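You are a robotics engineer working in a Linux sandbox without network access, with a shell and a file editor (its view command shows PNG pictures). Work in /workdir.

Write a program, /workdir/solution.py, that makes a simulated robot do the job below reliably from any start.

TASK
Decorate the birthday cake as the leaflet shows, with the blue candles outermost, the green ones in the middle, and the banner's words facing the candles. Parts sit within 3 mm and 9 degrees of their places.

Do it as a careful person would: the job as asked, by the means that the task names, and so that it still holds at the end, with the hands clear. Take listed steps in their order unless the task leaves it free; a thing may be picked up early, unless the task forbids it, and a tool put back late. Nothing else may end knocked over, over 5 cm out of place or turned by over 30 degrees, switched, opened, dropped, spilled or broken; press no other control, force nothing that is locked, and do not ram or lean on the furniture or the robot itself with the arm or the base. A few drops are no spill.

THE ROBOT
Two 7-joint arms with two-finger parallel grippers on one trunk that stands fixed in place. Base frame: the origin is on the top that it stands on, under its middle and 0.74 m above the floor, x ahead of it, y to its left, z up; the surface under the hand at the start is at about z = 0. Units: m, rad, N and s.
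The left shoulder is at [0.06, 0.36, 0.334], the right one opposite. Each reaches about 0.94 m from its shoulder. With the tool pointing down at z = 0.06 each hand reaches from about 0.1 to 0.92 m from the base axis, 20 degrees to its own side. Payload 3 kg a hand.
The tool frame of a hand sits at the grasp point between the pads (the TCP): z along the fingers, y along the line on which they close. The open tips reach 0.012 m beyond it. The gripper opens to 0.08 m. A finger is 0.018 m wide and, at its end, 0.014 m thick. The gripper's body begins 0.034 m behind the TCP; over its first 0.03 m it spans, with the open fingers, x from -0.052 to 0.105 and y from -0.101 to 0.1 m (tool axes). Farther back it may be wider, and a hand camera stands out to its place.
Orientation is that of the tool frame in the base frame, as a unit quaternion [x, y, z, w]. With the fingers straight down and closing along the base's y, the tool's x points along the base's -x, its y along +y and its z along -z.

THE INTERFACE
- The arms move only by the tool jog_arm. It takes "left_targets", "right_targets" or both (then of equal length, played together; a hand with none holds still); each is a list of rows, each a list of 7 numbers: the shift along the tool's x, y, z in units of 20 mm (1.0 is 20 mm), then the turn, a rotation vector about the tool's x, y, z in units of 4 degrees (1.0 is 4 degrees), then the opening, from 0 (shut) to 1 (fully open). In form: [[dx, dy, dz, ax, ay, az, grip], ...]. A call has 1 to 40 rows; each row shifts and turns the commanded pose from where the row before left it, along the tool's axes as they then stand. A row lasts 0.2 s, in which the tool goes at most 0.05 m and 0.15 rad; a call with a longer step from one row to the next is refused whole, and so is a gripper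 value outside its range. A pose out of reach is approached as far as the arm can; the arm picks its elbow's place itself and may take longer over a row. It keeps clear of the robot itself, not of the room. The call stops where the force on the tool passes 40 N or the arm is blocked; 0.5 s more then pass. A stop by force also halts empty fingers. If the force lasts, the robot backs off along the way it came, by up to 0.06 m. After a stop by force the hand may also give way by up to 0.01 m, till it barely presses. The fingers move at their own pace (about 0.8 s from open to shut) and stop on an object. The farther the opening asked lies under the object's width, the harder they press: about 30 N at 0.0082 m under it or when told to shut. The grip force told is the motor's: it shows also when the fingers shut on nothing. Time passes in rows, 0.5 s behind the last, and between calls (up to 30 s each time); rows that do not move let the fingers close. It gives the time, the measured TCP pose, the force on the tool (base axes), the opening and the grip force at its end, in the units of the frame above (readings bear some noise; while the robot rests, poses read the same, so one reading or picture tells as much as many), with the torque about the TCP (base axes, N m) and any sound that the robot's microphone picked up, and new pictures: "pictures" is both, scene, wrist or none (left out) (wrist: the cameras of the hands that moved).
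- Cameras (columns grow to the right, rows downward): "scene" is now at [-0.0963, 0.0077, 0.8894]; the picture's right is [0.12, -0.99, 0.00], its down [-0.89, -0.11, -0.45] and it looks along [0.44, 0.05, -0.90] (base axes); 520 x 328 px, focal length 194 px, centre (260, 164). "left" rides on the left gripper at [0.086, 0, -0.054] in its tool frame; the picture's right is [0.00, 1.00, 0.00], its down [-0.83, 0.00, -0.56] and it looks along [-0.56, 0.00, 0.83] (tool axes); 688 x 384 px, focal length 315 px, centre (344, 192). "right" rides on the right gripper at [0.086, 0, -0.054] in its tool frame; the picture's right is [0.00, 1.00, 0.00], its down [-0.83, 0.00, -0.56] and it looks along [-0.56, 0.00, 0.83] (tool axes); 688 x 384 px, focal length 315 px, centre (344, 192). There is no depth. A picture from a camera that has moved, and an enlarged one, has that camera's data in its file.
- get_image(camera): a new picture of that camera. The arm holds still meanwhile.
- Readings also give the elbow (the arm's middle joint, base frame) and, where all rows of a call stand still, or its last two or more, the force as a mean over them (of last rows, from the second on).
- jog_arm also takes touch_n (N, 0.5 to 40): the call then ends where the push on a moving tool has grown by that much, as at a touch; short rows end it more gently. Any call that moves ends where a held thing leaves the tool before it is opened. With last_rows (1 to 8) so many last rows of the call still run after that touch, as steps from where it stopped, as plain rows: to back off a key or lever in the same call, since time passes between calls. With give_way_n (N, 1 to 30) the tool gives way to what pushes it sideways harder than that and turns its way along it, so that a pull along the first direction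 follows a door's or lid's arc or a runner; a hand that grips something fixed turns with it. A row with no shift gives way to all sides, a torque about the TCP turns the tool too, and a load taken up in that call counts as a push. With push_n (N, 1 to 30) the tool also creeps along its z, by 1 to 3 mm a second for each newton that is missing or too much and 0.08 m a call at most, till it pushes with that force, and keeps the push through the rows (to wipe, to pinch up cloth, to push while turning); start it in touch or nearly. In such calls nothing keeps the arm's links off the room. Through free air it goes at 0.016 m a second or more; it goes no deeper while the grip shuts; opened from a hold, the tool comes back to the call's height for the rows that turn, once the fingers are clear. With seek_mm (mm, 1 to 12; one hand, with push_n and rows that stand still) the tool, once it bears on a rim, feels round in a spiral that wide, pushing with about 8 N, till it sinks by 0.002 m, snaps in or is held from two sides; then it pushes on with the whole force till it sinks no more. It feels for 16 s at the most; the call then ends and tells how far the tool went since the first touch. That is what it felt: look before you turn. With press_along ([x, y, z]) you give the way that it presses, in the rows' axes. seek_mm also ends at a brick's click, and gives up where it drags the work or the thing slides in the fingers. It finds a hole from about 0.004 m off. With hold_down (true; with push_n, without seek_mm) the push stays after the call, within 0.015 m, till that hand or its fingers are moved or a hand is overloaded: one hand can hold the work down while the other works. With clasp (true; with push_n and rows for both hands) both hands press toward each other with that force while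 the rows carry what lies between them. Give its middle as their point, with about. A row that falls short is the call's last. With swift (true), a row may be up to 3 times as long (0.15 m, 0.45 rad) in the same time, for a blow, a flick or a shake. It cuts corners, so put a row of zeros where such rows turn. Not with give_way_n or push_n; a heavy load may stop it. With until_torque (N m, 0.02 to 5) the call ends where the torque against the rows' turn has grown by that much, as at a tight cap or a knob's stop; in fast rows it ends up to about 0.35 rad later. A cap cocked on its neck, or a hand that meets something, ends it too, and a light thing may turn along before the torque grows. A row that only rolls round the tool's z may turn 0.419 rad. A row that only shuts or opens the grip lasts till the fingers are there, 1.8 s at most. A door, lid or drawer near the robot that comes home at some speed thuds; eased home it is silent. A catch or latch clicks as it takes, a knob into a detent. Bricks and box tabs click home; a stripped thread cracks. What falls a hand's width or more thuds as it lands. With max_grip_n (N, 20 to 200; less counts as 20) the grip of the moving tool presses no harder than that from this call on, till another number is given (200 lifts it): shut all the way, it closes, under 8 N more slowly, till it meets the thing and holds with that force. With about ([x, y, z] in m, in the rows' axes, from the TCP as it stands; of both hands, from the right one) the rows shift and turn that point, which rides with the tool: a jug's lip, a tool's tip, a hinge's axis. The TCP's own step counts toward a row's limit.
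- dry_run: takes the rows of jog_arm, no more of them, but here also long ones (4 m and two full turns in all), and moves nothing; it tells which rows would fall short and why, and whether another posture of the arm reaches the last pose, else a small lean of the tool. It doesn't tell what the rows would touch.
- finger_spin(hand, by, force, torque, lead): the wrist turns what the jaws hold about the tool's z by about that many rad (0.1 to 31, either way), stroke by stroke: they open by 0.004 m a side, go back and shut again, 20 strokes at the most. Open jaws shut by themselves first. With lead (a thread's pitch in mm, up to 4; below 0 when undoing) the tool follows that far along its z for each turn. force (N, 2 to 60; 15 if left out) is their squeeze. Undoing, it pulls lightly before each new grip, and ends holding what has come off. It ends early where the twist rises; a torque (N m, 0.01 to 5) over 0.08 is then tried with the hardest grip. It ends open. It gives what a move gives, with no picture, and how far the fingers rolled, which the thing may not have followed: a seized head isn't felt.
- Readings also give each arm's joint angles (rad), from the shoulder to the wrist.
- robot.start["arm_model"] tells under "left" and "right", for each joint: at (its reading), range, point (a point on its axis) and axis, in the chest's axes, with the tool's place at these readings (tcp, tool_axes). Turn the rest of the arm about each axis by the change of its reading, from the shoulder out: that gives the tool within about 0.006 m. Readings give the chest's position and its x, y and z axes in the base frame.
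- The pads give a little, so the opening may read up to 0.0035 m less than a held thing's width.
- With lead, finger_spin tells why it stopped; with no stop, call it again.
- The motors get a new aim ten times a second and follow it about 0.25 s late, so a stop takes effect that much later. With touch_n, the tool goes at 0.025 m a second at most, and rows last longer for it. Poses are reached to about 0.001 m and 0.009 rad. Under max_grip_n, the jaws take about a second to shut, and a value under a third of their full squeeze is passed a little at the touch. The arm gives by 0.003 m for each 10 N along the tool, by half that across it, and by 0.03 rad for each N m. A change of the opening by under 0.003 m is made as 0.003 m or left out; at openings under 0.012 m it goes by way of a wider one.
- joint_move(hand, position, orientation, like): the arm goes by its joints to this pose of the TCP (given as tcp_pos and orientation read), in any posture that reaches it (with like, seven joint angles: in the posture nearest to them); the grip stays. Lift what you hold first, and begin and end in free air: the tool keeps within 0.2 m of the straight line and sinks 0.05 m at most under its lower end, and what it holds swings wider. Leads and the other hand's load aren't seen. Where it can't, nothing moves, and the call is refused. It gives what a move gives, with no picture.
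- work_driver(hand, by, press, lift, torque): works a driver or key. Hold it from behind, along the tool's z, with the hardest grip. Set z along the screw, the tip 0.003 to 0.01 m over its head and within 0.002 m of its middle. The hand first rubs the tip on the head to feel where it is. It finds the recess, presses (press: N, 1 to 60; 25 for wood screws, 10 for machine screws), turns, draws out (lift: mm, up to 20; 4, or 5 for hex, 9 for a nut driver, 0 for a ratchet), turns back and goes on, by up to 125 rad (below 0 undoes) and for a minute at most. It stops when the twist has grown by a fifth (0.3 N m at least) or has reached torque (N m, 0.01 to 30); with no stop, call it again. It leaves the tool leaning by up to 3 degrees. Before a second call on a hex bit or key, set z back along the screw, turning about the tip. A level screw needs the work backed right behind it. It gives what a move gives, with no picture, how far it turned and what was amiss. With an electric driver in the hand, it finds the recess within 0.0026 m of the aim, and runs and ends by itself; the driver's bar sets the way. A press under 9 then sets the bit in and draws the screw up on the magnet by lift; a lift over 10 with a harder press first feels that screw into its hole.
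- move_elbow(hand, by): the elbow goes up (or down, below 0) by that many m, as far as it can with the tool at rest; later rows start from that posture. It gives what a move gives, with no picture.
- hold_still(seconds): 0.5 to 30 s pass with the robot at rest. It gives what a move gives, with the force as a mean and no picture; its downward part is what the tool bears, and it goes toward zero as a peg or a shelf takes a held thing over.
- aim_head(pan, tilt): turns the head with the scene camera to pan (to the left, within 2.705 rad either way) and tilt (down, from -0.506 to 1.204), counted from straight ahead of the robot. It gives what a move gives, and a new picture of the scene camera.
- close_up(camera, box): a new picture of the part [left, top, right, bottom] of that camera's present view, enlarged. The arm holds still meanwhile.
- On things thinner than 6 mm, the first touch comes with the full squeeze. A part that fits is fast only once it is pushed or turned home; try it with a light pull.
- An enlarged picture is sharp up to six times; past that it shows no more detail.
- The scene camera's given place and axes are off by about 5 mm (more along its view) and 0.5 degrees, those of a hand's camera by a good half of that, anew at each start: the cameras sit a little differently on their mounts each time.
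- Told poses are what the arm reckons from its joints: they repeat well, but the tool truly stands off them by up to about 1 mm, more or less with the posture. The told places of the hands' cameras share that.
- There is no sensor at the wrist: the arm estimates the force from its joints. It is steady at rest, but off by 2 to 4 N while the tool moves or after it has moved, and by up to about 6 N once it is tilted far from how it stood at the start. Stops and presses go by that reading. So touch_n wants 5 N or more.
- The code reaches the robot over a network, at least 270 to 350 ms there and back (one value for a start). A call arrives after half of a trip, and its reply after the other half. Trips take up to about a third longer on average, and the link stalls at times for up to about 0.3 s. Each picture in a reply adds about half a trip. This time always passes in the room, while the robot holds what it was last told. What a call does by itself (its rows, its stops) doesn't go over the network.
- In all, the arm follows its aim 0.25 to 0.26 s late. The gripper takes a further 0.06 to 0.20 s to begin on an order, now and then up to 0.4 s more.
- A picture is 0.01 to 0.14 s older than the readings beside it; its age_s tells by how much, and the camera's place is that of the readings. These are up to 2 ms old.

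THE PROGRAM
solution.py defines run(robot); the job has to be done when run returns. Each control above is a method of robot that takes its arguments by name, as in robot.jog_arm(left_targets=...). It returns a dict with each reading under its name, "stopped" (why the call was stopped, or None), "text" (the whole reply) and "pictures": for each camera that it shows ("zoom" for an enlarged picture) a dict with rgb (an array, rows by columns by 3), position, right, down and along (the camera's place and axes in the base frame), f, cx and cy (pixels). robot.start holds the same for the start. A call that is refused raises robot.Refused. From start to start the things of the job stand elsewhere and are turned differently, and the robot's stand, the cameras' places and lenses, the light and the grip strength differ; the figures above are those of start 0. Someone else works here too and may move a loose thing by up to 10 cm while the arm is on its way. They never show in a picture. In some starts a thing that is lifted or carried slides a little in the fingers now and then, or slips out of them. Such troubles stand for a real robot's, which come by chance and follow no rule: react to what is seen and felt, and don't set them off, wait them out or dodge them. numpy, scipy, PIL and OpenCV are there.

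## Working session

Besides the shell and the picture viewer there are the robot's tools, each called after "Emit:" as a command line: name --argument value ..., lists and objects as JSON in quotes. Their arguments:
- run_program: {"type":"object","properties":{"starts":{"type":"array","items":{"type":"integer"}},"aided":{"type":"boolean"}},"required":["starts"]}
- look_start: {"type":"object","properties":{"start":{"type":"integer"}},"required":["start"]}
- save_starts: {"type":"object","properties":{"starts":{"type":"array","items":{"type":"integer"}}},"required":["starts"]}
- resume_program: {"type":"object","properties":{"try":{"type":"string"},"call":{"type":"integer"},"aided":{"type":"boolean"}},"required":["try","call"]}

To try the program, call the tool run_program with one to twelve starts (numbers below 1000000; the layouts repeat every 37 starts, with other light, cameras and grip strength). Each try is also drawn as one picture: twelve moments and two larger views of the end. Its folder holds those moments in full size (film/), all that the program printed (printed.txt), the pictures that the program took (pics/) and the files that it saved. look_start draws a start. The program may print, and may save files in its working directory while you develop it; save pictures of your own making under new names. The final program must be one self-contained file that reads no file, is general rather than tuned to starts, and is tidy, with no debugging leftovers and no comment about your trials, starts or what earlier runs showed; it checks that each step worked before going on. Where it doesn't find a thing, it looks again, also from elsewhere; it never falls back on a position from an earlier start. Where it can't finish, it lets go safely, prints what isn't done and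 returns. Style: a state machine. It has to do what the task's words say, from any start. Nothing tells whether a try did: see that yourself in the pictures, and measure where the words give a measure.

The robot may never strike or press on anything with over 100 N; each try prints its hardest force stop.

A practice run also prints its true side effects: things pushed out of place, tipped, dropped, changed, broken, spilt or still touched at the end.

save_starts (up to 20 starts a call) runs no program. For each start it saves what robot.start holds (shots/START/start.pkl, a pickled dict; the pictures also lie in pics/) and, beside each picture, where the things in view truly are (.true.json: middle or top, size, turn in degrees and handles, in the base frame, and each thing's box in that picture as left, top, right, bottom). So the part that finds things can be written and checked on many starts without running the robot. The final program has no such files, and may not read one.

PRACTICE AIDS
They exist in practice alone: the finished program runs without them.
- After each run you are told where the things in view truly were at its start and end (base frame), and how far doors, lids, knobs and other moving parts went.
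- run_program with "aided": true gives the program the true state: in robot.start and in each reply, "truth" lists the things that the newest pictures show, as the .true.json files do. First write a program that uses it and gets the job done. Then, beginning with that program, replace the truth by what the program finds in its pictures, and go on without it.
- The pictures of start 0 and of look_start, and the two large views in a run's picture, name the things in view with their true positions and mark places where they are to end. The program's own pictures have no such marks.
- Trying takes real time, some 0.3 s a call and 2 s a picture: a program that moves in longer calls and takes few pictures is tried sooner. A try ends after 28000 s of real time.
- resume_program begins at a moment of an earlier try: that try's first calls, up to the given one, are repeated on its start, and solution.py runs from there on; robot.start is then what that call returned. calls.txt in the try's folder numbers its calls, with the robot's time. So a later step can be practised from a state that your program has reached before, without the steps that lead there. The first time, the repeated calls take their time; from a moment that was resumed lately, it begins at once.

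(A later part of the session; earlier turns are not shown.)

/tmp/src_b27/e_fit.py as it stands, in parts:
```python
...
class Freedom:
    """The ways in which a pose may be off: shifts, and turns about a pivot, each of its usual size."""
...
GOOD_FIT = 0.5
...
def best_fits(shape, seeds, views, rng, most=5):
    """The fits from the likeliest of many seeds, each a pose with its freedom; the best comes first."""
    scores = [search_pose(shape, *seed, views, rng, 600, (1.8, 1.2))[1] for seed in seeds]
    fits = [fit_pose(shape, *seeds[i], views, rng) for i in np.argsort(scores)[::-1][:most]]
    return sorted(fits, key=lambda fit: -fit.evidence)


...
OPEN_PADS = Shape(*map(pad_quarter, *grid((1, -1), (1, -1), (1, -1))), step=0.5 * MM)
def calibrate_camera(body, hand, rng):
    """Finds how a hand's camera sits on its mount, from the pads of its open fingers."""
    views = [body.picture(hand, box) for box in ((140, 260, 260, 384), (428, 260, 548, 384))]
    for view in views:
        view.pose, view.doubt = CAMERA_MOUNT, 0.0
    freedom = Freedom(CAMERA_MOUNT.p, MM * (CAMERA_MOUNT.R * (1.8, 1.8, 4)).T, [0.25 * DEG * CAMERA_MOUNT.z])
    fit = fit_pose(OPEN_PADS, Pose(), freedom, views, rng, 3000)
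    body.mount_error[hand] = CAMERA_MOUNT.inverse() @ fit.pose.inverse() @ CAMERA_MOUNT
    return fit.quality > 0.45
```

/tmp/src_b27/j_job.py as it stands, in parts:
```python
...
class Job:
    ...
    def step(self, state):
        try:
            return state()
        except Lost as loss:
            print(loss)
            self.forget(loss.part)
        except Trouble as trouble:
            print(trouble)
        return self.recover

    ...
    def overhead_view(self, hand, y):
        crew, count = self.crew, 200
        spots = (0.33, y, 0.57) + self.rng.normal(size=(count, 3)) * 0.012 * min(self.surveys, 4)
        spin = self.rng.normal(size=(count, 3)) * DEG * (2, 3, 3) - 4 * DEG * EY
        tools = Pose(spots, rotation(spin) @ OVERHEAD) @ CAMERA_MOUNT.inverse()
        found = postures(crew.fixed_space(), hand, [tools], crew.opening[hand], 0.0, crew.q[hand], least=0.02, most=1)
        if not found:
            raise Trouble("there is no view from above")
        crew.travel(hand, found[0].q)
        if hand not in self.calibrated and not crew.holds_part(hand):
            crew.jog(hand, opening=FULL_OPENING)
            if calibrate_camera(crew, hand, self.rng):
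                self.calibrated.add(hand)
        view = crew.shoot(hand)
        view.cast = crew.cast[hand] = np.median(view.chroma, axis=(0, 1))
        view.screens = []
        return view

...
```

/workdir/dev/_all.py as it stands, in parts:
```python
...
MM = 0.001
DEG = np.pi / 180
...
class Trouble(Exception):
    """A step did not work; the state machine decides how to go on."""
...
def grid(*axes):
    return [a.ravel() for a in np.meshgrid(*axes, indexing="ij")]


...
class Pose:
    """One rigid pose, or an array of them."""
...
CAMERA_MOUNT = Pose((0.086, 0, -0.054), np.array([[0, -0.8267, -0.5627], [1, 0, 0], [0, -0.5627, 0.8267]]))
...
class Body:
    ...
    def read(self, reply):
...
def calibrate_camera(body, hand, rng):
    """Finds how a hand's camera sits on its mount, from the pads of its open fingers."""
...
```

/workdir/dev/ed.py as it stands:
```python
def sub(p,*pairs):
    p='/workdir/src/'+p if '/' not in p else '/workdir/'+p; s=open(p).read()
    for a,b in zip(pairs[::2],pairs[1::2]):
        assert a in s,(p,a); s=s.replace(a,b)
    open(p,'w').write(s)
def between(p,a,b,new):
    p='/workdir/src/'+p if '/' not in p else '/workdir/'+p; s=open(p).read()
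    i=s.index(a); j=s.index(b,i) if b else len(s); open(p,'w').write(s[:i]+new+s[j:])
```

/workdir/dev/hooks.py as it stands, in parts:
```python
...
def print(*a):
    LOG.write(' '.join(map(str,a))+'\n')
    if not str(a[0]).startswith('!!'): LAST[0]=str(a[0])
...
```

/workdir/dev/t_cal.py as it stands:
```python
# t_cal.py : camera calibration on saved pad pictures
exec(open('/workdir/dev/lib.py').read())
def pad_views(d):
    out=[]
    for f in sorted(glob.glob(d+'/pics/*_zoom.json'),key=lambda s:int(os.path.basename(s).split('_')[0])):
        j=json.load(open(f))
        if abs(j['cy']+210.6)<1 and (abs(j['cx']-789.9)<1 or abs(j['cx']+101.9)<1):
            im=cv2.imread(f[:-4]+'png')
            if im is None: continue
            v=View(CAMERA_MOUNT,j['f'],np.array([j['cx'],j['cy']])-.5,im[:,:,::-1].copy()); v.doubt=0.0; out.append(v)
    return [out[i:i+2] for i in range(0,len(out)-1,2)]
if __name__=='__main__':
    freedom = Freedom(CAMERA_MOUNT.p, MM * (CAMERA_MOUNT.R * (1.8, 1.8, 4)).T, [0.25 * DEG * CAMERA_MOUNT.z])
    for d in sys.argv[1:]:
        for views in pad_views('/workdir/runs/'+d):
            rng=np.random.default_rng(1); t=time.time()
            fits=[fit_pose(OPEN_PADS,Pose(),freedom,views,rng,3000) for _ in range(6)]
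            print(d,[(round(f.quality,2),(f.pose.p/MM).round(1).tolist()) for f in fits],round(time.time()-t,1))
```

```bash
cd /workdir; cat > /tmp/e1.py <<'E'
exec(open('/workdir/dev/ed.py').read())
between('e_fit.py','''    freedom = Freedom(CAMERA_MOUNT.p, MM * (CAMERA_MOUNT.R''','''    body.mount_error[hand] =''','''    freedom = Freedom(CAMERA_MOUNT.p, MM * (CAMERA_MOUNT.R * (1.2, 1.2, 3)).T, [0.25 * DEG * CAMERA_MOUNT.z])
    shifts = MM * np.stack(grid(np.arange(-5, 6, 2), np.arange(-5, 6, 2), np.arange(-6, 7, 4)), -1)
    fit = best_fits(OPEN_PADS, [(Pose(CAMERA_MOUNT.R @ shift), freedom) for shift in shifts], views, rng, 30)[0]
''')
sub('e_fit.py','return fit.quality > 0.45\n','return fit.quality > GOOD_FIT\n')
sub('j_job.py','''                self.calibrated.add(hand)
''','''                self.calibrated.add(hand)
            elif self.surveys < 3:
                raise Trouble(f"the {hand} camera does not make out its fingers")
''')
E
python /tmp/e1.py; show(){ awk -v a=$2 -v b=$3 '/^== /{split($3,x,"="); c=x[2]} c>=a && c<=b {print substr($0,1,185)}' runs/027_start$1/log.txt | grep -av "move \|stay \|refit_board\|== recover\|== choose\|== plan\|TROUBLE"; }; show 64 700 750 | head -60;  echo; show 115 415 460 | head -60
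```

```text
== carry call=712 t=1465 real=3915 cpu=451 pics=266 seat=the blue candle at (-68.6, -18.4) mm
  fit#192 measure_held candle q=0.71 sup=[0.71] seen=[98] strain=0.7 d=[-0.9  0.4 -0.2] rot=0.0 at=[ 359.9 -374.1  121.6] tilt=1.5
== align call=713 t=1465 real=3918 cpu=451 pics=267 seat=the blue candle at (-68.6, -18.4) mm
  reach right w=8 lean=22 cost=0.2 at=[372.  -42.3 152.2] z=[0.37, -0.08, -0.93]
  fit#193 register candle holder q=0.71 sup=[0.77, 0.65] seen=[97, 108] strain=1.1 d=[-0.1 -0.5  0.8] rot=0.0 at=[374.1 -44.   84.3] tilt=0.5
  fit#194 measure_held candle q=0.62 sup=[0.57, 0.67] seen=[101, 116] strain=2.4 d=[-3.3  0.5  1.4] rot=0.0 at=[370.4 -43.  212.7] tilt=1.0
    [721] jog right n=5 d=[22.8  0.7 64. ] g=0.0 open=7.4 F=[-1.8  0.1  1.4] 
  fit#195 register candle holder q=0.65 sup=[0.64, 0.67] seen=[95, 99] strain=1.2 d=[-0.2  0.1 -0. ] rot=0.0 at=[374.  -43.9  84.2] tilt=0.5
  fit#196 measure_held candle q=0.65 sup=[0.63, 0.66] seen=[103, 106] strain=0.8 d=[ 0.2 -0.2 -1. ] rot=0.0 at=[374.2 -43.1 143.4] tilt=0.4
== insert call=723 t=1486 real=3986 cpu=457 pics=273 seat=the blue candle at (-68.6, -18.4) mm
    [724] jog right n=1 d=[ 0.6 -0.4  1. ] g=0.0 open=7.4 F=[-2.1  0.7  0.2] 
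    [725] jog right n=1 d=[ 0.4 -0.4  0.1] g=0.0 open=7.4 F=[-0.9  0.8 -0.7] 
    [726] jog right n=1 d=[ 0.6  0.4 -0.1] g=0.0 open=7.4 F=[ 0.6 -0.6  0.8] 
    [727] jog right n=7 d=[ 1.8 -0.1  6.3] g=0.0 open=7.4 F=[-2.8  2.9 -1. ] stopped in row 5 (right hand): the force on the tool changed by as much as was asked; the commanded pose now
    [728] jog right n=3 d=[ -8.8  -0.2 -19.1] g=0.0 open=7.4 F=[-2.2  2.6 -2.1] 
the candle does not go in
== carry call=728 t=1494 real=3999 cpu=457 pics=273 seat=the blue candle at (-68.6, -18.4) mm
  fit#197 measure_held candle q=0.71 sup=[0.71] seen=[102] strain=0.9 d=[ 1.6 -0.1 -0.1] rot=0.0 at=[375.5 -43.6 160.5] tilt=1.3
== align call=729 t=1494 real=4002 cpu=457 pics=274 seat=the blue candle at (-68.6, -18.4) mm
  reach right w=8 lean=21 cost=0.2 at=[373.8 -43.1 152.8] z=[0.34, -0.11, -0.93]
  fit#198 register candle holder q=0.72 sup=[0.76, 0.66] seen=[94, 80] strain=1.0 d=[0.  0.3 0.5] rot=0.0 at=[374.  -43.5  84.7] tilt=0.6
  fit#199 measure_held candle q=0.66 sup=[0.6, 0.72] seen=[99, 95] strain=1.5 d=[-1.5  0.6  1.9] rot=0.9 at=[372.6 -43.  213.7] tilt=1.9
    [737] jog right n=5 d=[25.6 -0.4 63.4] g=0.0 open=7.4 F=[-1.4  1.6 -1.5] 
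  fit#200 register candle holder q=0.65 sup=[0.63, 0.67] seen=[94, 80] strain=1.6 d=[-0.1  0.1 -0. ] rot=0.0 at=[373.9 -43.4  84.7] tilt=0.6
  fit#201 measure_held candle q=0.71 sup=[0.67, 0.76] seen=[102, 90] strain=0.8 d=[-0.2 -0.2  0.9] rot=0.0 at=[373.  -43.7 146. ] tilt=0.2
== insert call=739 t=1507 real=4045 cpu=461 pics=280 seat=the blue candle at (-68.6, -18.4) mm
    [740] jog right n=1 d=[1.1 0.3 3.1] g=0.0 open=7.4 F=[-1.3  0.6 -0.7] 
    [741] jog right n=7 d=[ 2.7 -0.1  5.9] g=0.0 open=7.4 F=[-2.3  1.  -0.6] 
    [742] jog right n=2 d=[2.  0.  3.9] g=0.0 open=7.4 F=[-2.1  2.3 -1.3] 
    [743] jog right n=1 d=[0. 0. 0.] g=18.0 open=18.1 F=[-1.   4.9 -1.4] 
    [744] jog right n=4 d=[ -0.2  -0.1 -50. ] g=18.0 open=18.1 F=[-0.7  1.3 -2. ] 
== check call=744 t=1516 real=4066 cpu=461 pics=280 seat=the blue candle at (-68.6, -18.4) mm
  fit#202 fit_seated candle q=0.76 sup=[0.75, 0.76] seen=[110, 124] strain=2.0 d=[ 1.2 -0.2 -3.8] rot=0.0 at=[373.5 -43.4 126.4] tilt=0.1
    [747] jog right n=3 d=[-19.8   0.2 -45.9] g=18.0 open=18.1 F=[-2.1  1.2 -3. ] 
the blue candle at (-68.6, -18.4) mm is in place
  truth [] mine [373.5 -43.4 126.4]
== approach call=747 t=1519 real=4081 cpu=466 pics=282 seat=the yellow candle at (-50.2, -50.2) mm
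  reach left w=8 lean=0 cost=0.3 at=[ 348.4 -301.1   64.2] z=[0.0, 0.0, -1.0]
    [751] jog left n=1 d=[0. 0. 0.] g=18.0 open=19.2 F=[ 2.6  0.8 -0.2] 
  fit#204 measure_part candle q=0.78 sup=[0.78] seen=[66] strain=0.5 d=[-0.1  0.3 -0.2] rot=0.2 at=[ 347.2 -300.2   42.8] tilt=0.2
    [754] jog left n=2 d=[-0.9  0.5 49.9] g=18.0 open=19.2 F=[ 1.3  0.  -0.3] 
  fit#205 measure_part candle q=0.79 sup=[0.8, 0.79] seen=[64, 80] strain=1.4 d=[ 0.1  0.5 -0.5] rot=0.8 at=[ 347.2 -299.8   42.3] tilt=1.0
    [756] jog left n=11 d=[-0.2 -0.5 51. ] g=18.0 open=19.2 F=[0.6 0.6 0.8] 
    [757] jog left n=1 d=[0. 0. 0.] g=0.0 open=7.0 F=[0.6 0.6 0.8] 
    [758] jog left n=8 d=[ -1.5   0.4 -80. ] g=0.0 open=7.0 F=[ 0.7 -2.4 -0.5] 

== carry call=430 t=847 real=2318 cpu=259 pics=185 seat=the white candle holder at (-68.6, -18.4) mm
  fit#142 measure_held candle holder q=0.90 sup=[0.9] seen=[59] strain=0.4 d=[-0.1  0.   0.1] rot=0.0 at=[ 192.9 -279.3  157.3] tilt=0.4
== align call=431 t=847 real=2321 cpu=260 pics=186 seat=the white candle holder at (-68.6, -18.4) mm
  reach left w=14 lean=1 cost=6.3 at=[ 193.4 -280.5  108.7] z=[0.01, 0.02, -1.0]
  fit#143 register hole q=0.89 sup=[0.94, 0.83] seen=[15, 12] strain=0.9 d=[-1.2  0.7  0.3] rot=0.0 at=[ 192.2 -279.4   86.3] tilt=0.0
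  fit#144 measure_held candle holder q=0.86 sup=[0.88, 0.84] seen=[59, 74] strain=1.1 d=[ 0.2  0.3 -0.2] rot=0.0 at=[ 193.4 -280.1  167.9] tilt=0.2
    [439] jog left n=4 d=[ 1.1  1.4 57.1] g=0.0 open=13.4 F=[-0.6  0.7  1.1] 
  fit#145 register hole q=0.84 sup=[0.84, 0.84] seen=[14, 12] strain=0.8 d=[0.  0.1 0. ] rot=0.0 at=[ 192.2 -279.4   86.3] tilt=0.0
  fit#146 measure_held candle holder q=0.79 sup=[0.81, 0.76] seen=[59, 58] strain=0.7 d=[-0.  -0.2 -0.1] rot=0.0 at=[ 192.5 -279.6  111.2] tilt=0.3
== insert call=441 t=863 real=2368 cpu=263 pics=192 seat=the white candle holder at (-68.6, -18.4) mm
    [442] jog left n=1 d=[-0.2  0.2  2.8] g=0.0 open=13.4 F=[0.3 0.7 0.3] 
    [443] jog left n=1 d=[ 0.3 -0.  -0.9] g=0.0 open=13.4 F=[ 1.3  0.3 -0.3] 
    [444] jog left n=1 d=[ 0.4 -0.1  0.5] g=0.0 open=13.4 F=[ 1.6  0.9 -0.4] 
    [445] jog left n=7 d=[0.1 0.3 6.9] g=0.0 open=13.4 F=[1.3 0.4 0.6] 
    [446] jog left n=6 d=[-0.4 -0.3 13.5] g=0.0 open=13.4 F=[-0.2  0.3  1. ] 
    [447] jog left n=1 d=[0. 0. 0.] g=24.0 open=24.4 F=[-0.3  0.3  1. ] 
    [448] jog left n=4 d=[ -0.1   0.2 -50. ] g=24.0 open=24.4 F=[ 1.1  1.1 -0.4] 
== check call=448 t=875 real=2387 cpu=263 pics=192 seat=the white candle holder at (-68.6, -18.4) mm
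  fit#147 fit_seated candle holder q=0.88 sup=[0.9, 0.86] seen=[83, 75] strain=0.9 d=[ 0.  -0.2 -0.2] rot=0.0 at=[ 193.  -279.6   83.6] tilt=0.3
    [451] jog left n=3 d=[ -0.8   0.1 -50. ] g=24.0 open=24.4 F=[-0.1  0.  -0.4] 
the white candle holder at (-68.6, -18.4) mm is in place
  truth [] mine [ 193.  -279.6   83.6]
== approach call=451 t=879 real=2438 cpu=277 pics=194 seat=the white candle holder at (-50.2, -50.2) mm
  reach right w=4 lean=114 cost=6.9 at=[305.3 211.6  19. ] z=[0.07, 0.07, -1.0]
the right arm finds no way
== approach call=459 t=927 real=2668 cpu=382 pics=194 seat=the white candle holder at (-50.2, -50.2) mm
  reach left w=4 lean=114 cost=7.9 at=[221.2 -48.9  19.9] z=[-0.04, 0.02, -1.0]
    [463] jog left n=1 d=[0. 0. 0.] g=16.0 open=16.4 F=[ 0.   0.2 -0.8] 
  fit#149 measure_part candle holder q=0.91 sup=[0.9, 0.92] seen=[105, 134] strain=1.4 d=[ 2.3 -1.3  0.1] rot=0.7 at=[214.9 -47.2  13.3] tilt=110.8
    [466] jog left n=2 d=[ 5.3  1.  50. ] g=16.0 open=16.4 F=[-0.4  0.5  1. ] 
  fit#150 measure_part candle holder q=0.90 sup=[0.9, 0.86, 0.92] seen=[105, 94, 134] strain=1.2 d=[ 0.5 -0.4  0.4] rot=0.1 at=[215.2 -47.5  13.5] tilt=111.0
    [468] jog left n=10 d=[ 0.7  0.5 49.6] g=16.0 open=16.4 F=[-1.   0.1  0.9] 
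    [469] jog left n=1 d=[0. 0. 0.] g=0.0 open=2.8 F=[-0.9  1.9  1.1] 
    [470] jog left n=8 d=[ -4.5  -0.8 -79.9] g=0.0 open=2.8 F=[-0.7  0.  -1.8] 
```

```bash
cd /workdir; show(){ awk -v a=$2 -v b=$3 '/^== /{split($3,x,"="); c=x[2]} c>=a && c<=b {print substr($0,1,200)}' runs/027_start$1/log.txt | grep -av "stay \|refit_board\|== recover\|== choose\|== plan\|TROUBLE"; }; show 115 405 429 | tail -22; echo; show 115 451 451 | head -14; echo; grep -a "stopped\|REFUSED\|SOUND" runs/027_*/log.txt | cut -c1-230 | sed 's/runs\/027_//; s/log.txt://' | head -40
```

```text
== align call=409 t=811 real=2225 cpu=250 pics=173 seat=the white candle holder at (-68.6, -18.4) mm
  reach left w=14 lean=1 cost=6.1 at=[ 193.7 -279.8  108.3] z=[0.01, 0.02, -1.0]
    [410] move right [ 461.2 -510.3  512.5] dq=0.06 open=16.0 
    [411] move left [ 375.2 -226.4  399. ] dq=0.01 open=13.4 
    [412] move left [ 193.7 -279.8  188.3] dq=0.01 open=13.4 
    [413] move right [ 406.2 -224.5  281.6] dq=0.01 open=16.0 
  fit#132 register hole q=0.89 sup=[0.92, 0.85] seen=[15, 15] strain=0.9 d=[-1.3  0.5  0.3] rot=0.0 at=[ 192.1 -279.7   86.3] tilt=0.0
  fit#133 measure_held candle holder q=0.86 sup=[0.89, 0.84] seen=[58, 62] strain=0.9 d=[ 0.4  0.7 -0.5] rot=0.0 at=[ 193.6 -279.6  167.8] tilt=1.1
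    [418] jog left n=4 d=[ 1.   1.2 57. ] g=0.0 open=13.4 F=[1.4 0.9 0.8] 
  fit#134 register hole q=0.86 sup=[0.92, 0.81] seen=[15, 15] strain=0.9 d=[-0.1 -0.1 -0. ] rot=0.0 at=[ 192.  -279.7   86.3] tilt=0.0
  fit#135 measure_held candle holder q=0.88 sup=[0.87, 0.88] seen=[57, 68] strain=0.5 d=[ 0.2 -0.1  0.2] rot=0.0 at=[ 192.8 -279.3  157.2] tilt=0.9
    [421] jog left n=3 d=[ 0.9  0.6 46.4] g=0.0 open=13.4 F=[1.5 0.9 0.4] 
  fit#136 register hole q=0.90 sup=[0.92, 0.87] seen=[15, 15] strain=0.4 d=[0.1 0.  0. ] rot=0.0 at=[ 192.1 -279.7   86.3] tilt=0.0
  fit#137 measure_held candle holder q=0.88 sup=[0.86, 0.89] seen=[58, 67] strain=1.0 d=[-0.2  0.  -0. ] rot=0.0 at=[ 193.  -279.3  157.2] tilt=0.9
    [424] jog left n=3 d=[ 1.   0.7 46.5] g=0.0 open=13.4 F=[1.6 0.9 0.6] 
  fit#138 register hole q=0.87 sup=[0.92, 0.82] seen=[15, 15] strain=0.2 d=[0. 0. 0.] rot=0.0 at=[ 192.1 -279.7   86.3] tilt=0.0
  fit#139 measure_held candle holder q=0.86 sup=[0.86, 0.85] seen=[58, 66] strain=0.9 d=[-0. -0. -0.] rot=0.0 at=[ 193.  -279.3  157.2] tilt=0.9
    [427] jog left n=3 d=[ 1.   0.6 46.5] g=0.0 open=13.4 F=[1.5 1.  0.7] 
  fit#140 register hole q=0.87 sup=[0.91, 0.82] seen=[15, 15] strain=0.0 d=[-0.  0. -0.] rot=0.0 at=[ 192.1 -279.7   86.3] tilt=0.0
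  fit#141 measure_held candle holder q=0.87 sup=[0.87, 0.86] seen=[58, 65] strain=0.9 d=[0. 0. 0.] rot=0.0 at=[ 193.  -279.3  157.2] tilt=0.9
    [430] jog left n=3 d=[ 1.   0.5 46.6] g=0.0 open=13.4 F=[1.6 0.8 0.5] 
the candle holder does not come to rest over its seat

== approach call=451 t=879 real=2438 cpu=277 pics=194 seat=the white candle holder at (-50.2, -50.2) mm
  reach right w=4 lean=114 cost=6.9 at=[305.3 211.6  19. ] z=[0.07, 0.07, -1.0]
    REFUSED joint_move it found no way there; nothing moved [0.581, -0.406, -1.068, 2.016, 0.127, 1.444, -0.837] from {'left': [0.531, 0.74, 1.018, 1.731, -0.712, 1.096, -3.368], 'right': [0.433, -0.0
    REFUSED joint_move it found no way there; nothing moved [0.507, -0.248, -0.628, 2.236, 0.104, 1.454, -1.652] from {'left': [0.531, 0.74, 1.018, 1.731, -0.712, 1.096, -3.368], 'right': [0.433, -0.0
    [452] move right [ 427.6 -313.5  281.6] dq=0.01 open=16.0 
    REFUSED joint_move it found no way there; nothing moved [0.507, -0.248, -0.628, 2.236, 0.104, 1.454, -1.652] from {'left': [0.532, 0.74, 1.016, 1.73, -0.712, 1.096, -3.368], 'right': [0.461, -0.17
    [453] move right [ 451.9 -346.5  312.2] dq=0.01 open=16.0 
    REFUSED joint_move it found no way there; nothing moved [0.507, -0.248, -0.628, 2.236, 0.104, 1.454, -1.652] from {'left': [0.532, 0.74, 1.016, 1.73, -0.712, 1.096, -3.368], 'right': [0.482, -0.20
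    [454] move right [ 451.9 -299.7  363.5] dq=0.01 open=16.0 
    [455] move right [ 456.3 -417.9  522.4] dq=0.01 open=16.0 
    REFUSED joint_move it found no way there; nothing moved [0.607, -0.577, -0.81, 1.82, -0.37, 1.739, -0.645] from {'left': [0.532, 0.74, 1.016, 1.731, -0.712, 1.096, -3.368], 'right': [0.408, -0.525
    [456] move right [ 449.1 -500.   546.2] dq=0.03 open=16.0 
    REFUSED joint_move it found no way there; nothing moved [0.607, -0.577, -0.81, 1.82, -0.37, 1.739, -0.645] from {'left': [0.532, 0.74, 1.016, 1.731, -0.712, 1.096, -3.368], 'right': [0.482, -0.541
    REFUSED joint_move it found no way there; nothing moved [0.544, -0.559, -0.718, 1.875, -0.286, 1.702, -0.854] from {'left': [0.532, 0.74, 1.016, 1.731, -0.712, 1.096, -3.368], 'right': [0.482, -0.

start112/    [506] jog right n=11 d=[-0.3 -0.1 50.3] g=16.0 open=17.5 F=[-1.7  0.3 -0.6] stopped in row 6 (right hand): the force on the tool changed by as much as was asked; the commanded pose now lies on the row
start112/    REFUSED joint_move it found no way there; nothing moved [0.216, 0.369, 0.66, 2.159, 1.35, 0.934, -3.403] from {'left': [-0.703, -0.024, 0.737, 2.796, -0.122, 0.84, -0.304], 'right': [-0.248, -0.63, -0
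start115/    REFUSED joint_move it found no way there; nothing moved [0.433, -0.099, -0.016, 2.609, 0.009, 1.41, -3.068] from {'left': [-0.18, 0.579, 0.424, 2.105, 1.196, 1.48, -0.822], 'right': [0.059, 0.138, 0.5
start115/    REFUSED joint_move it found no way there; nothing moved [0.581, -0.406, -1.068, 2.016, 0.127, 1.444, -0.837] from {'left': [0.531, 0.74, 1.018, 1.731, -0.712, 1.096, -3.368], 'right': [0.433, -0.091, 
start115/    REFUSED joint_move it found no way there; nothing moved [0.507, -0.248, -0.628, 2.236, 0.104, 1.454, -1.652] from {'left': [0.531, 0.74, 1.018, 1.731, -0.712, 1.096, -3.368], 'right': [0.433, -0.091, 
start115/    REFUSED joint_move it found no way there; nothing moved [0.507, -0.248, -0.628, 2.236, 0.104, 1.454, -1.652] from {'left': [0.532, 0.74, 1.016, 1.73, -0.712, 1.096, -3.368], 'right': [0.461, -0.171, -
start115/    REFUSED joint_move it found no way there; nothing moved [0.507, -0.248, -0.628, 2.236, 0.104, 1.454, -1.652] from {'left': [0.532, 0.74, 1.016, 1.73, -0.712, 1.096, -3.368], 'right': [0.482, -0.209, -
start115/    REFUSED joint_move it found no way there; nothing moved [0.607, -0.577, -0.81, 1.82, -0.37, 1.739, -0.645] from {'left': [0.532, 0.74, 1.016, 1.731, -0.712, 1.096, -3.368], 'right': [0.408, -0.525, -0
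start115/    REFUSED joint_move it found no way there; nothing moved [0.607, -0.577, -0.81, 1.82, -0.37, 1.739, -0.645] from {'left': [0.532, 0.74, 1.016, 1.731, -0.712, 1.096, -3.368], 'right': [0.482, -0.541, -0
start115/    REFUSED joint_move it found no way there; nothing moved [0.544, -0.559, -0.718, 1.875, -0.286, 1.702, -0.854] from {'left': [0.532, 0.74, 1.016, 1.731, -0.712, 1.096, -3.368], 'right': [0.482, -0.541,
start115/    REFUSED joint_move it found no way there; nothing moved [0.513, -0.55, -0.671, 1.902, -0.244, 1.683, -0.959] from {'left': [0.532, 0.74, 1.016, 1.731, -0.712, 1.096, -3.368], 'right': [0.482, -0.541, 
start115/    REFUSED joint_move it found no way there; nothing moved [0.599, -0.517, -0.558, 2.0, -0.293, 2.074, -0.421] from {'left': [0.532, 0.74, 1.016, 1.731, -0.712, 1.096, -3.368], 'right': [0.372, -0.475, -
start115/    REFUSED joint_move it found no way there; nothing moved [0.599, -0.517, -0.558, 2.0, -0.293, 2.074, -0.421] from {'left': [0.531, 0.74, 1.016, 1.731, -0.712, 1.096, -3.368], 'right': [0.454, -0.489, -
start115/    REFUSED joint_move it found no way there; nothing moved [0.526, -0.503, -0.551, 1.967, -0.253, 1.978, -0.602] from {'left': [0.531, 0.74, 1.016, 1.731, -0.712, 1.096, -3.368], 'right': [0.454, -0.489,
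start115/    REFUSED joint_move it found no way there; nothing moved [0.526, -0.503, -0.551, 1.967, -0.253, 1.978, -0.602] from {'left': [0.532, 0.74, 1.016, 1.731, -0.712, 1.096, -3.368], 'right': [0.438, -0.487,
start115/    REFUSED joint_move it found no way there; nothing moved [0.801, 0.518, 0.396, 1.405, 0.79, 1.463, -1.426] from {'left': [0.058, 0.162, 0.209, 2.517, 1.599, 1.463, 1.34], 'right': [-0.517, -0.74, -0.00
start119/    REFUSED joint_move it found no way there; nothing moved [0.073, 0.391, 0.632, 2.073, 1.463, 0.802, 1.474] from {'left': [-0.365, -0.578, -0.281, 2.258, 0.175, 1.518, 0.054], 'right': [0.555, 0.571, 0.
start119/    REFUSED joint_move it found no way there; nothing moved [0.648, 0.424, 0.465, 1.945, -0.222, 0.817, 1.005] from {'left': [-0.674, 0.22, 0.75, 2.332, 1.152, 1.351, -3.14], 'right': [-0.557, -0.661, -0.
start119/    REFUSED joint_move it found no way there; nothing moved [0.264, -0.56, 0.183, 2.83, -0.108, 1.001, -0.192] from {'left': [-0.384, -0.693, -0.206, 2.302, 0.14, 1.307, -0.016], 'right': [-0.176, -0.229,
start120/    REFUSED joint_move it found no way there; nothing moved [0.286, 0.272, 0.704, 2.2, -0.233, 0.768, 0.916] from {'left': [-0.466, -0.621, -0.012, 2.295, 0.264, 1.328, 0.312], 'right': [-0.094, 0.426, 0.
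start124/    REFUSED joint_move it found no way there; nothing moved [0.358, 0.096, 0.309, 2.325, 0.21, 1.117, -2.719] from {'left': [-0.546, -0.49, 0.005, 2.128, 0.161, 1.468, -0.248], 'right': [-0.059, 0.239, -0
start124/    [129] jog right n=10 d=[-0.3 -0.8 49.9] g=60.0 open=60.1 F=[ 1.  -1.1  0.1] stopped in row 10 (right hand): the force on the tool changed by as much as was asked; the commanded pose now lies on the ro
start124/    REFUSED joint_move it found no way there; nothing moved [0.283, 0.41, 0.492, 1.993, 1.385, 0.745, 1.199] from {'left': [-0.12, -0.635, -0.187, 2.272, -0.365, 1.407, 1.646], 'right': [0.548, 1.292, 1.1
start124/    REFUSED joint_move it found no way there; nothing moved [0.127, 0.267, -0.055, 2.369, 1.442, 1.275, 0.795] from {'left': [-0.325, 0.267, 0.358, 2.166, 0.951, 1.63, -2.669], 'right': [0.202, 0.305, 0.4
start124/    [528] jog left n=10 d=[-0.3 -0.1 49.9] g=46.0 open=46.1 F=[-0.5 -0.5  0.5] stopped in row 9 (left hand): the force on the tool changed by as much as was asked; the commanded pose now lies on the row's
start55/    REFUSED joint_move it found no way there; nothing moved [0.679, 0.755, 0.347, 1.48, 0.649, 1.089, -2.059] from {'left': [-0.03, 0.546, 0.449, 2.086, 1.286, 1.445, 1.124], 'right': [-0.415, -0.265, -0.0
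start55/    REFUSED joint_move it found no way there; nothing moved [-1.384, -0.53, 0.731, 2.686, 0.343, 1.478, 0.4] from {'left': [-0.403, -0.679, -0.234, 2.382, 0.202, 1.086, -1.805], 'right': [-0.471, -0.12, -0
start55/    REFUSED joint_move it found no way there; nothing moved [-1.518, -0.236, 0.674, 2.728, 0.385, 1.477, -2.055] from {'left': [-0.403, -0.679, -0.234, 2.382, 0.201, 1.086, -1.805], 'right': [-2.347, -0.73
start55/    [307] jog right n=12 d=[11.7 -0.6 25.1] g=0.0 open=2.6 F=[ 0.1  0.5 -0.7] stopped in row 8 (right hand): the force on the tool changed by as much as was asked; the commanded pose now lies on the row's 
start55/    REFUSED joint_move it found no way there; nothing moved [-1.134, -0.53, 0.673, 2.952, 1.028, 1.404, -2.694] from {'left': [0.365, 0.618, 0.456, 1.6, 0.796, 1.112, -1.922], 'right': [-0.349, -0.168, -0.
start55/    REFUSED joint_move it found no way there; nothing moved [-0.742, -0.349, 0.238, 2.961, 0.603, 1.084, -0.989] from {'left': [0.365, 0.618, 0.456, 1.6, 0.796, 1.112, -1.922], 'right': [-0.349, -0.168, -0
start57/    REFUSED joint_move it found no way there; nothing moved [0.432, -0.136, -0.015, 2.601, 0.013, 1.149, -3.131] from {'left': [-0.176, 0.216, 0.318, 2.669, 1.669, 1.504, 0.087], 'right': [0.552, 0.265, -0
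start57/    REFUSED joint_move it found no way there; nothing moved [-0.222, 0.468, 0.559, 2.159, 1.355, 1.24, 0.375] from {'left': [-0.709, 0.358, 1.243, 2.351, 0.862, 0.614, -3.157], 'right': [-0.417, -0.442, -0
start58/    [536] jog left n=10 d=[ 0.2  0.4 49.6] g=24.0 open=23.8 F=[-2.8 -1.4  0.8] stopped in row 10 (left hand): the force on the tool changed by as much as was asked; the commanded pose now lies on the row's
start58/    [775] jog right n=4 d=[ 6.7 -1.4  5.2] g=0.0 open=12.6 F=[ 0.  -2.2 -2.1] stopped in row 3 (right hand): the force on the tool changed by as much as was asked; the commanded pose now lies on the row's 
start60/    [328] jog right n=7 d=[ 2.5 -0.1  5.9] g=0.0 open=5.8 F=[ 0.6 -2.3  0.1] stopped in row 7 (right hand): the force on the tool changed by as much as was asked; the commanded pose now lies on the row's l
start60/    REFUSED joint_move it found no way there; nothing moved [1.162, 0.192, -0.059, 2.302, 1.287, 0.714, -2.144] from {'left': [-0.988, 0.143, 1.859, 2.875, 0.572, 0.504, 0.744], 'right': [-0.546, -0.276, -
start60/    [576] jog left n=6 d=[4.2 0.3 3.8] g=0.0 open=12.6 F=[ 0.3 -0.3  0.9] stopped in row 6 (left hand): the force on the tool changed by as much as was asked; the commanded pose now lies on the row's line,
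start63/    REFUSED joint_move it found no way there; nothing moved [0.173, 0.143, 0.319, 2.63, 2.224, 1.258, 1.262] from {'left': [-0.48, 0.159, 0.756, 2.531, -0.391, 0.906, -3.328], 'right': [1.325, -1.033, 0.05
start64/    REFUSED joint_move it found no way there; nothing moved [1.582, 0.217, -1.535, 2.566, 0.037, 1.759, -1.378] from {'left': [1.487, 0.014, -1.03, 2.759, -0.305, 1.388, -2.674], 'right': [-0.374, -0.745, 
```

```bash
cd /workdir; grep -n "Refused" -B3 -A6 src/d_body.py | head -60; cat > /tmp/t4.py <<'E'
__name__='x'
exec(open('/workdir/dev/t_cal.py').read())
class B:
    def __init__(s,v): s.v=list(v); s.mount_error={}
    def picture(s,hand,box): return s.v.pop(0)
for d in ('027_start58','027_start119','026_start30','027_start55'):
    for views in pad_views('runs/'+d)[:1]:
        b=B(views); t=time.time(); ok=calibrate_camera(b,'right',np.random.default_rng(3)); print(d,ok,(b.mount_error['right'].p/MM).round(1),round(time.time()-t,1))
E
OMP_NUM_THREADS=1 python /tmp/t4.py
```

```text
180-        try:
181-            reply = self.robot.joint_move(hand=hand, position=as_list(target.p), like=as_list(q),
182-                                          orientation=as_list(Rotation.from_matrix(target.R).as_quat()))
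183:        except self.robot.Refused:
184-            if not splits:
185-                self.refused.append((hand, q))
186-                return False
187-            return all(self.joint_move(hand, piece, splits - 1) for piece in ((self.q[hand] + q) / 2, q))
188-        self.read(reply)
189-        self.aim[hand] = self.tool[hand] if reply["stopped"] else target
027_start58 True [-0.9 -0.8 -6.2] 11.4
027_start119 True [-4.   1.3 -0.5] 14.6
026_start30 True [-1.7 -0.7 -6.5] 13.5
027_start55 True [ 1.1 -0.7  2.4] 10.9
```

```bash
cd /workdir; sed -n 128,180p src/d_body.py; sed -n 1,36p src/a_geom.py
```

```text
def as_list(values):
    return [float(v) for v in values]


class Body:
    """The robot's controls, and what is known of its state."""

    def __init__(self, robot):
        self.robot = robot
        self.tool, self.q, self.opening, self.force = {}, {}, {}, {}
        self.read(robot.start)
        self.aim = dict(self.tool)  # the commanded poses
        self.grip = dict(self.opening)  # the commanded openings
        self.mount_error = {hand: Pose() for hand in HANDS}
        self.cast = {hand: 0.0 for hand in HANDS}
        self.refused = []

    def read(self, reply):
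        for hand in HANDS:
            if hand + "_tcp_pos" in reply:
                axes = Rotation.from_quat(reply[hand + "_orientation"]).as_matrix()
                self.tool[hand] = Pose(reply[hand + "_tcp_pos"], axes)
                self.q[hand] = np.array(reply[hand + "_joint angles"])
                self.opening[hand] = round(reply[hand + "_opening"], 4)
                self.force[hand] = np.array(reply[hand + "_contact_force"])

    def jog(self, hand, *targets, speed=0.2, opening=None, **options):
        """Moves along straight lines through the targets. Returns why it stopped early, or None."""
        if opening is not None:
            self.grip[hand] = opening
        grip = float(np.clip(self.grip[hand] / FULL_OPENING, 0, 1))
        poses = [self.aim[hand]]
        for target in targets or poses[:1]:
            distance, angle = poses[-1].gap_to(target)
            count = int(max(distance / min(0.2 * speed, 0.048), angle / 0.12)) + 1
            line = poses[-1].toward(target, np.arange(1, count + 1) / count)
            poses += [line[i] for i in range(count)]
        steps = [a.inverse() @ b for a, b in zip(poses, poses[1:])]
        rows = [as_list([*s.p / 0.02, *rotation_vector(s.R) / (4 * DEG), grip]) for s in steps]
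        for first in range(0, len(rows), 40):
            reply = self.robot.jog_arm(**{hand + "_targets": rows[first:first + 40]}, **options)
            self.read(reply)
            self.aim[hand] = poses[min(first + 40, len(rows))]
            if reply["stopped"]:
                self.aim[hand] = self.tool[hand]
                return reply["stopped"]
        return None

    def joint_move(self, hand, q, splits=3):
        """Goes straight to a posture; a move that is refused as a whole is made in pieces. Returns its success."""
        target = tool_pose(hand, q)
        try:
"""Decorates the birthday cake as its leaflet shows.

The order is the leaflet's: roses and posts, banner, stars, candle holders, candles.
Things are found by fitting their outlines to the pictures of the hands' cameras. A part is taken with a hold from
which it can be seated, or is passed from hand to hand till it is so held. One that offers no hold is first dragged
or raked into the open. Each part is lined up with its seat in both cameras, lowered gently, and looked at again.
Lengths are in metres and angles in radians, in the robot's base frame unless said otherwise.
"""
from copy import copy
from dataclasses import dataclass, field, replace
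from functools import cache, cached_property, partial
from itertools import compress, permutations

import cv2
import numpy as np
from scipy.spatial import ConvexHull
from scipy.spatial.transform import Rotation

MM = 0.001
DEG = np.pi / 180
EX, EY, UP = np.eye(3)
TOOL_DOWN = np.diag([-1.0, 1.0, -1.0])


class Trouble(Exception):
    """A step did not work; the state machine decides how to go on."""


class Lost(Exception):
    """A part is not where it was thought to be."""

    def __init__(self, part, what):
        super().__init__(f"the {part.kind.name} {what}")
        self.part = part
```

```bash
cd /workdir; cat > /tmp/e1.py <<'E'
exec(open('/workdir/dev/ed.py').read())
sub('j_job.py','''        except Trouble as trouble:
            print(trouble)
        return self.recover''','''        except (Trouble, self.crew.robot.Refused, np.linalg.LinAlgError) as trouble:
            print(trouble)
        return self.recover''')
E
python /tmp/e1.py; cat src/*.py > solution.py; python dev/lint.py solution.py; python -m py_compile solution.py; rm -rf /tmp/src_b28; cp -r src /tmp/src_b28; grep -n "open(\|pickle\|truth\|start [0-9]\|DEV" solution.py | head; wc -l solution.py; ls runs | sed 's/.*start//' | sort -n | uniq | tr '\n' ' '
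```

```text
529:    def is_open(a, b):
536:            if is_open(tree[i][-1], via):
542:        last = next((i for i in range(len(path) - 1, 1, -1) if is_open(path[0], path[i])), 1)
545:    if is_open(start, goal):
2654 solution.py
0 1 2 3 4 5 6 8 9 11 13 16 17 18 19 20 21 22 23 24 25 26 27 28 29 30 31 37 38 39 41 42 43 44 47 49 51 52 53 55 57 58 60 62 63 64 74 75 77 78 82 83 84 85 86 89 92 93 112 115 119 120 123 124 
```

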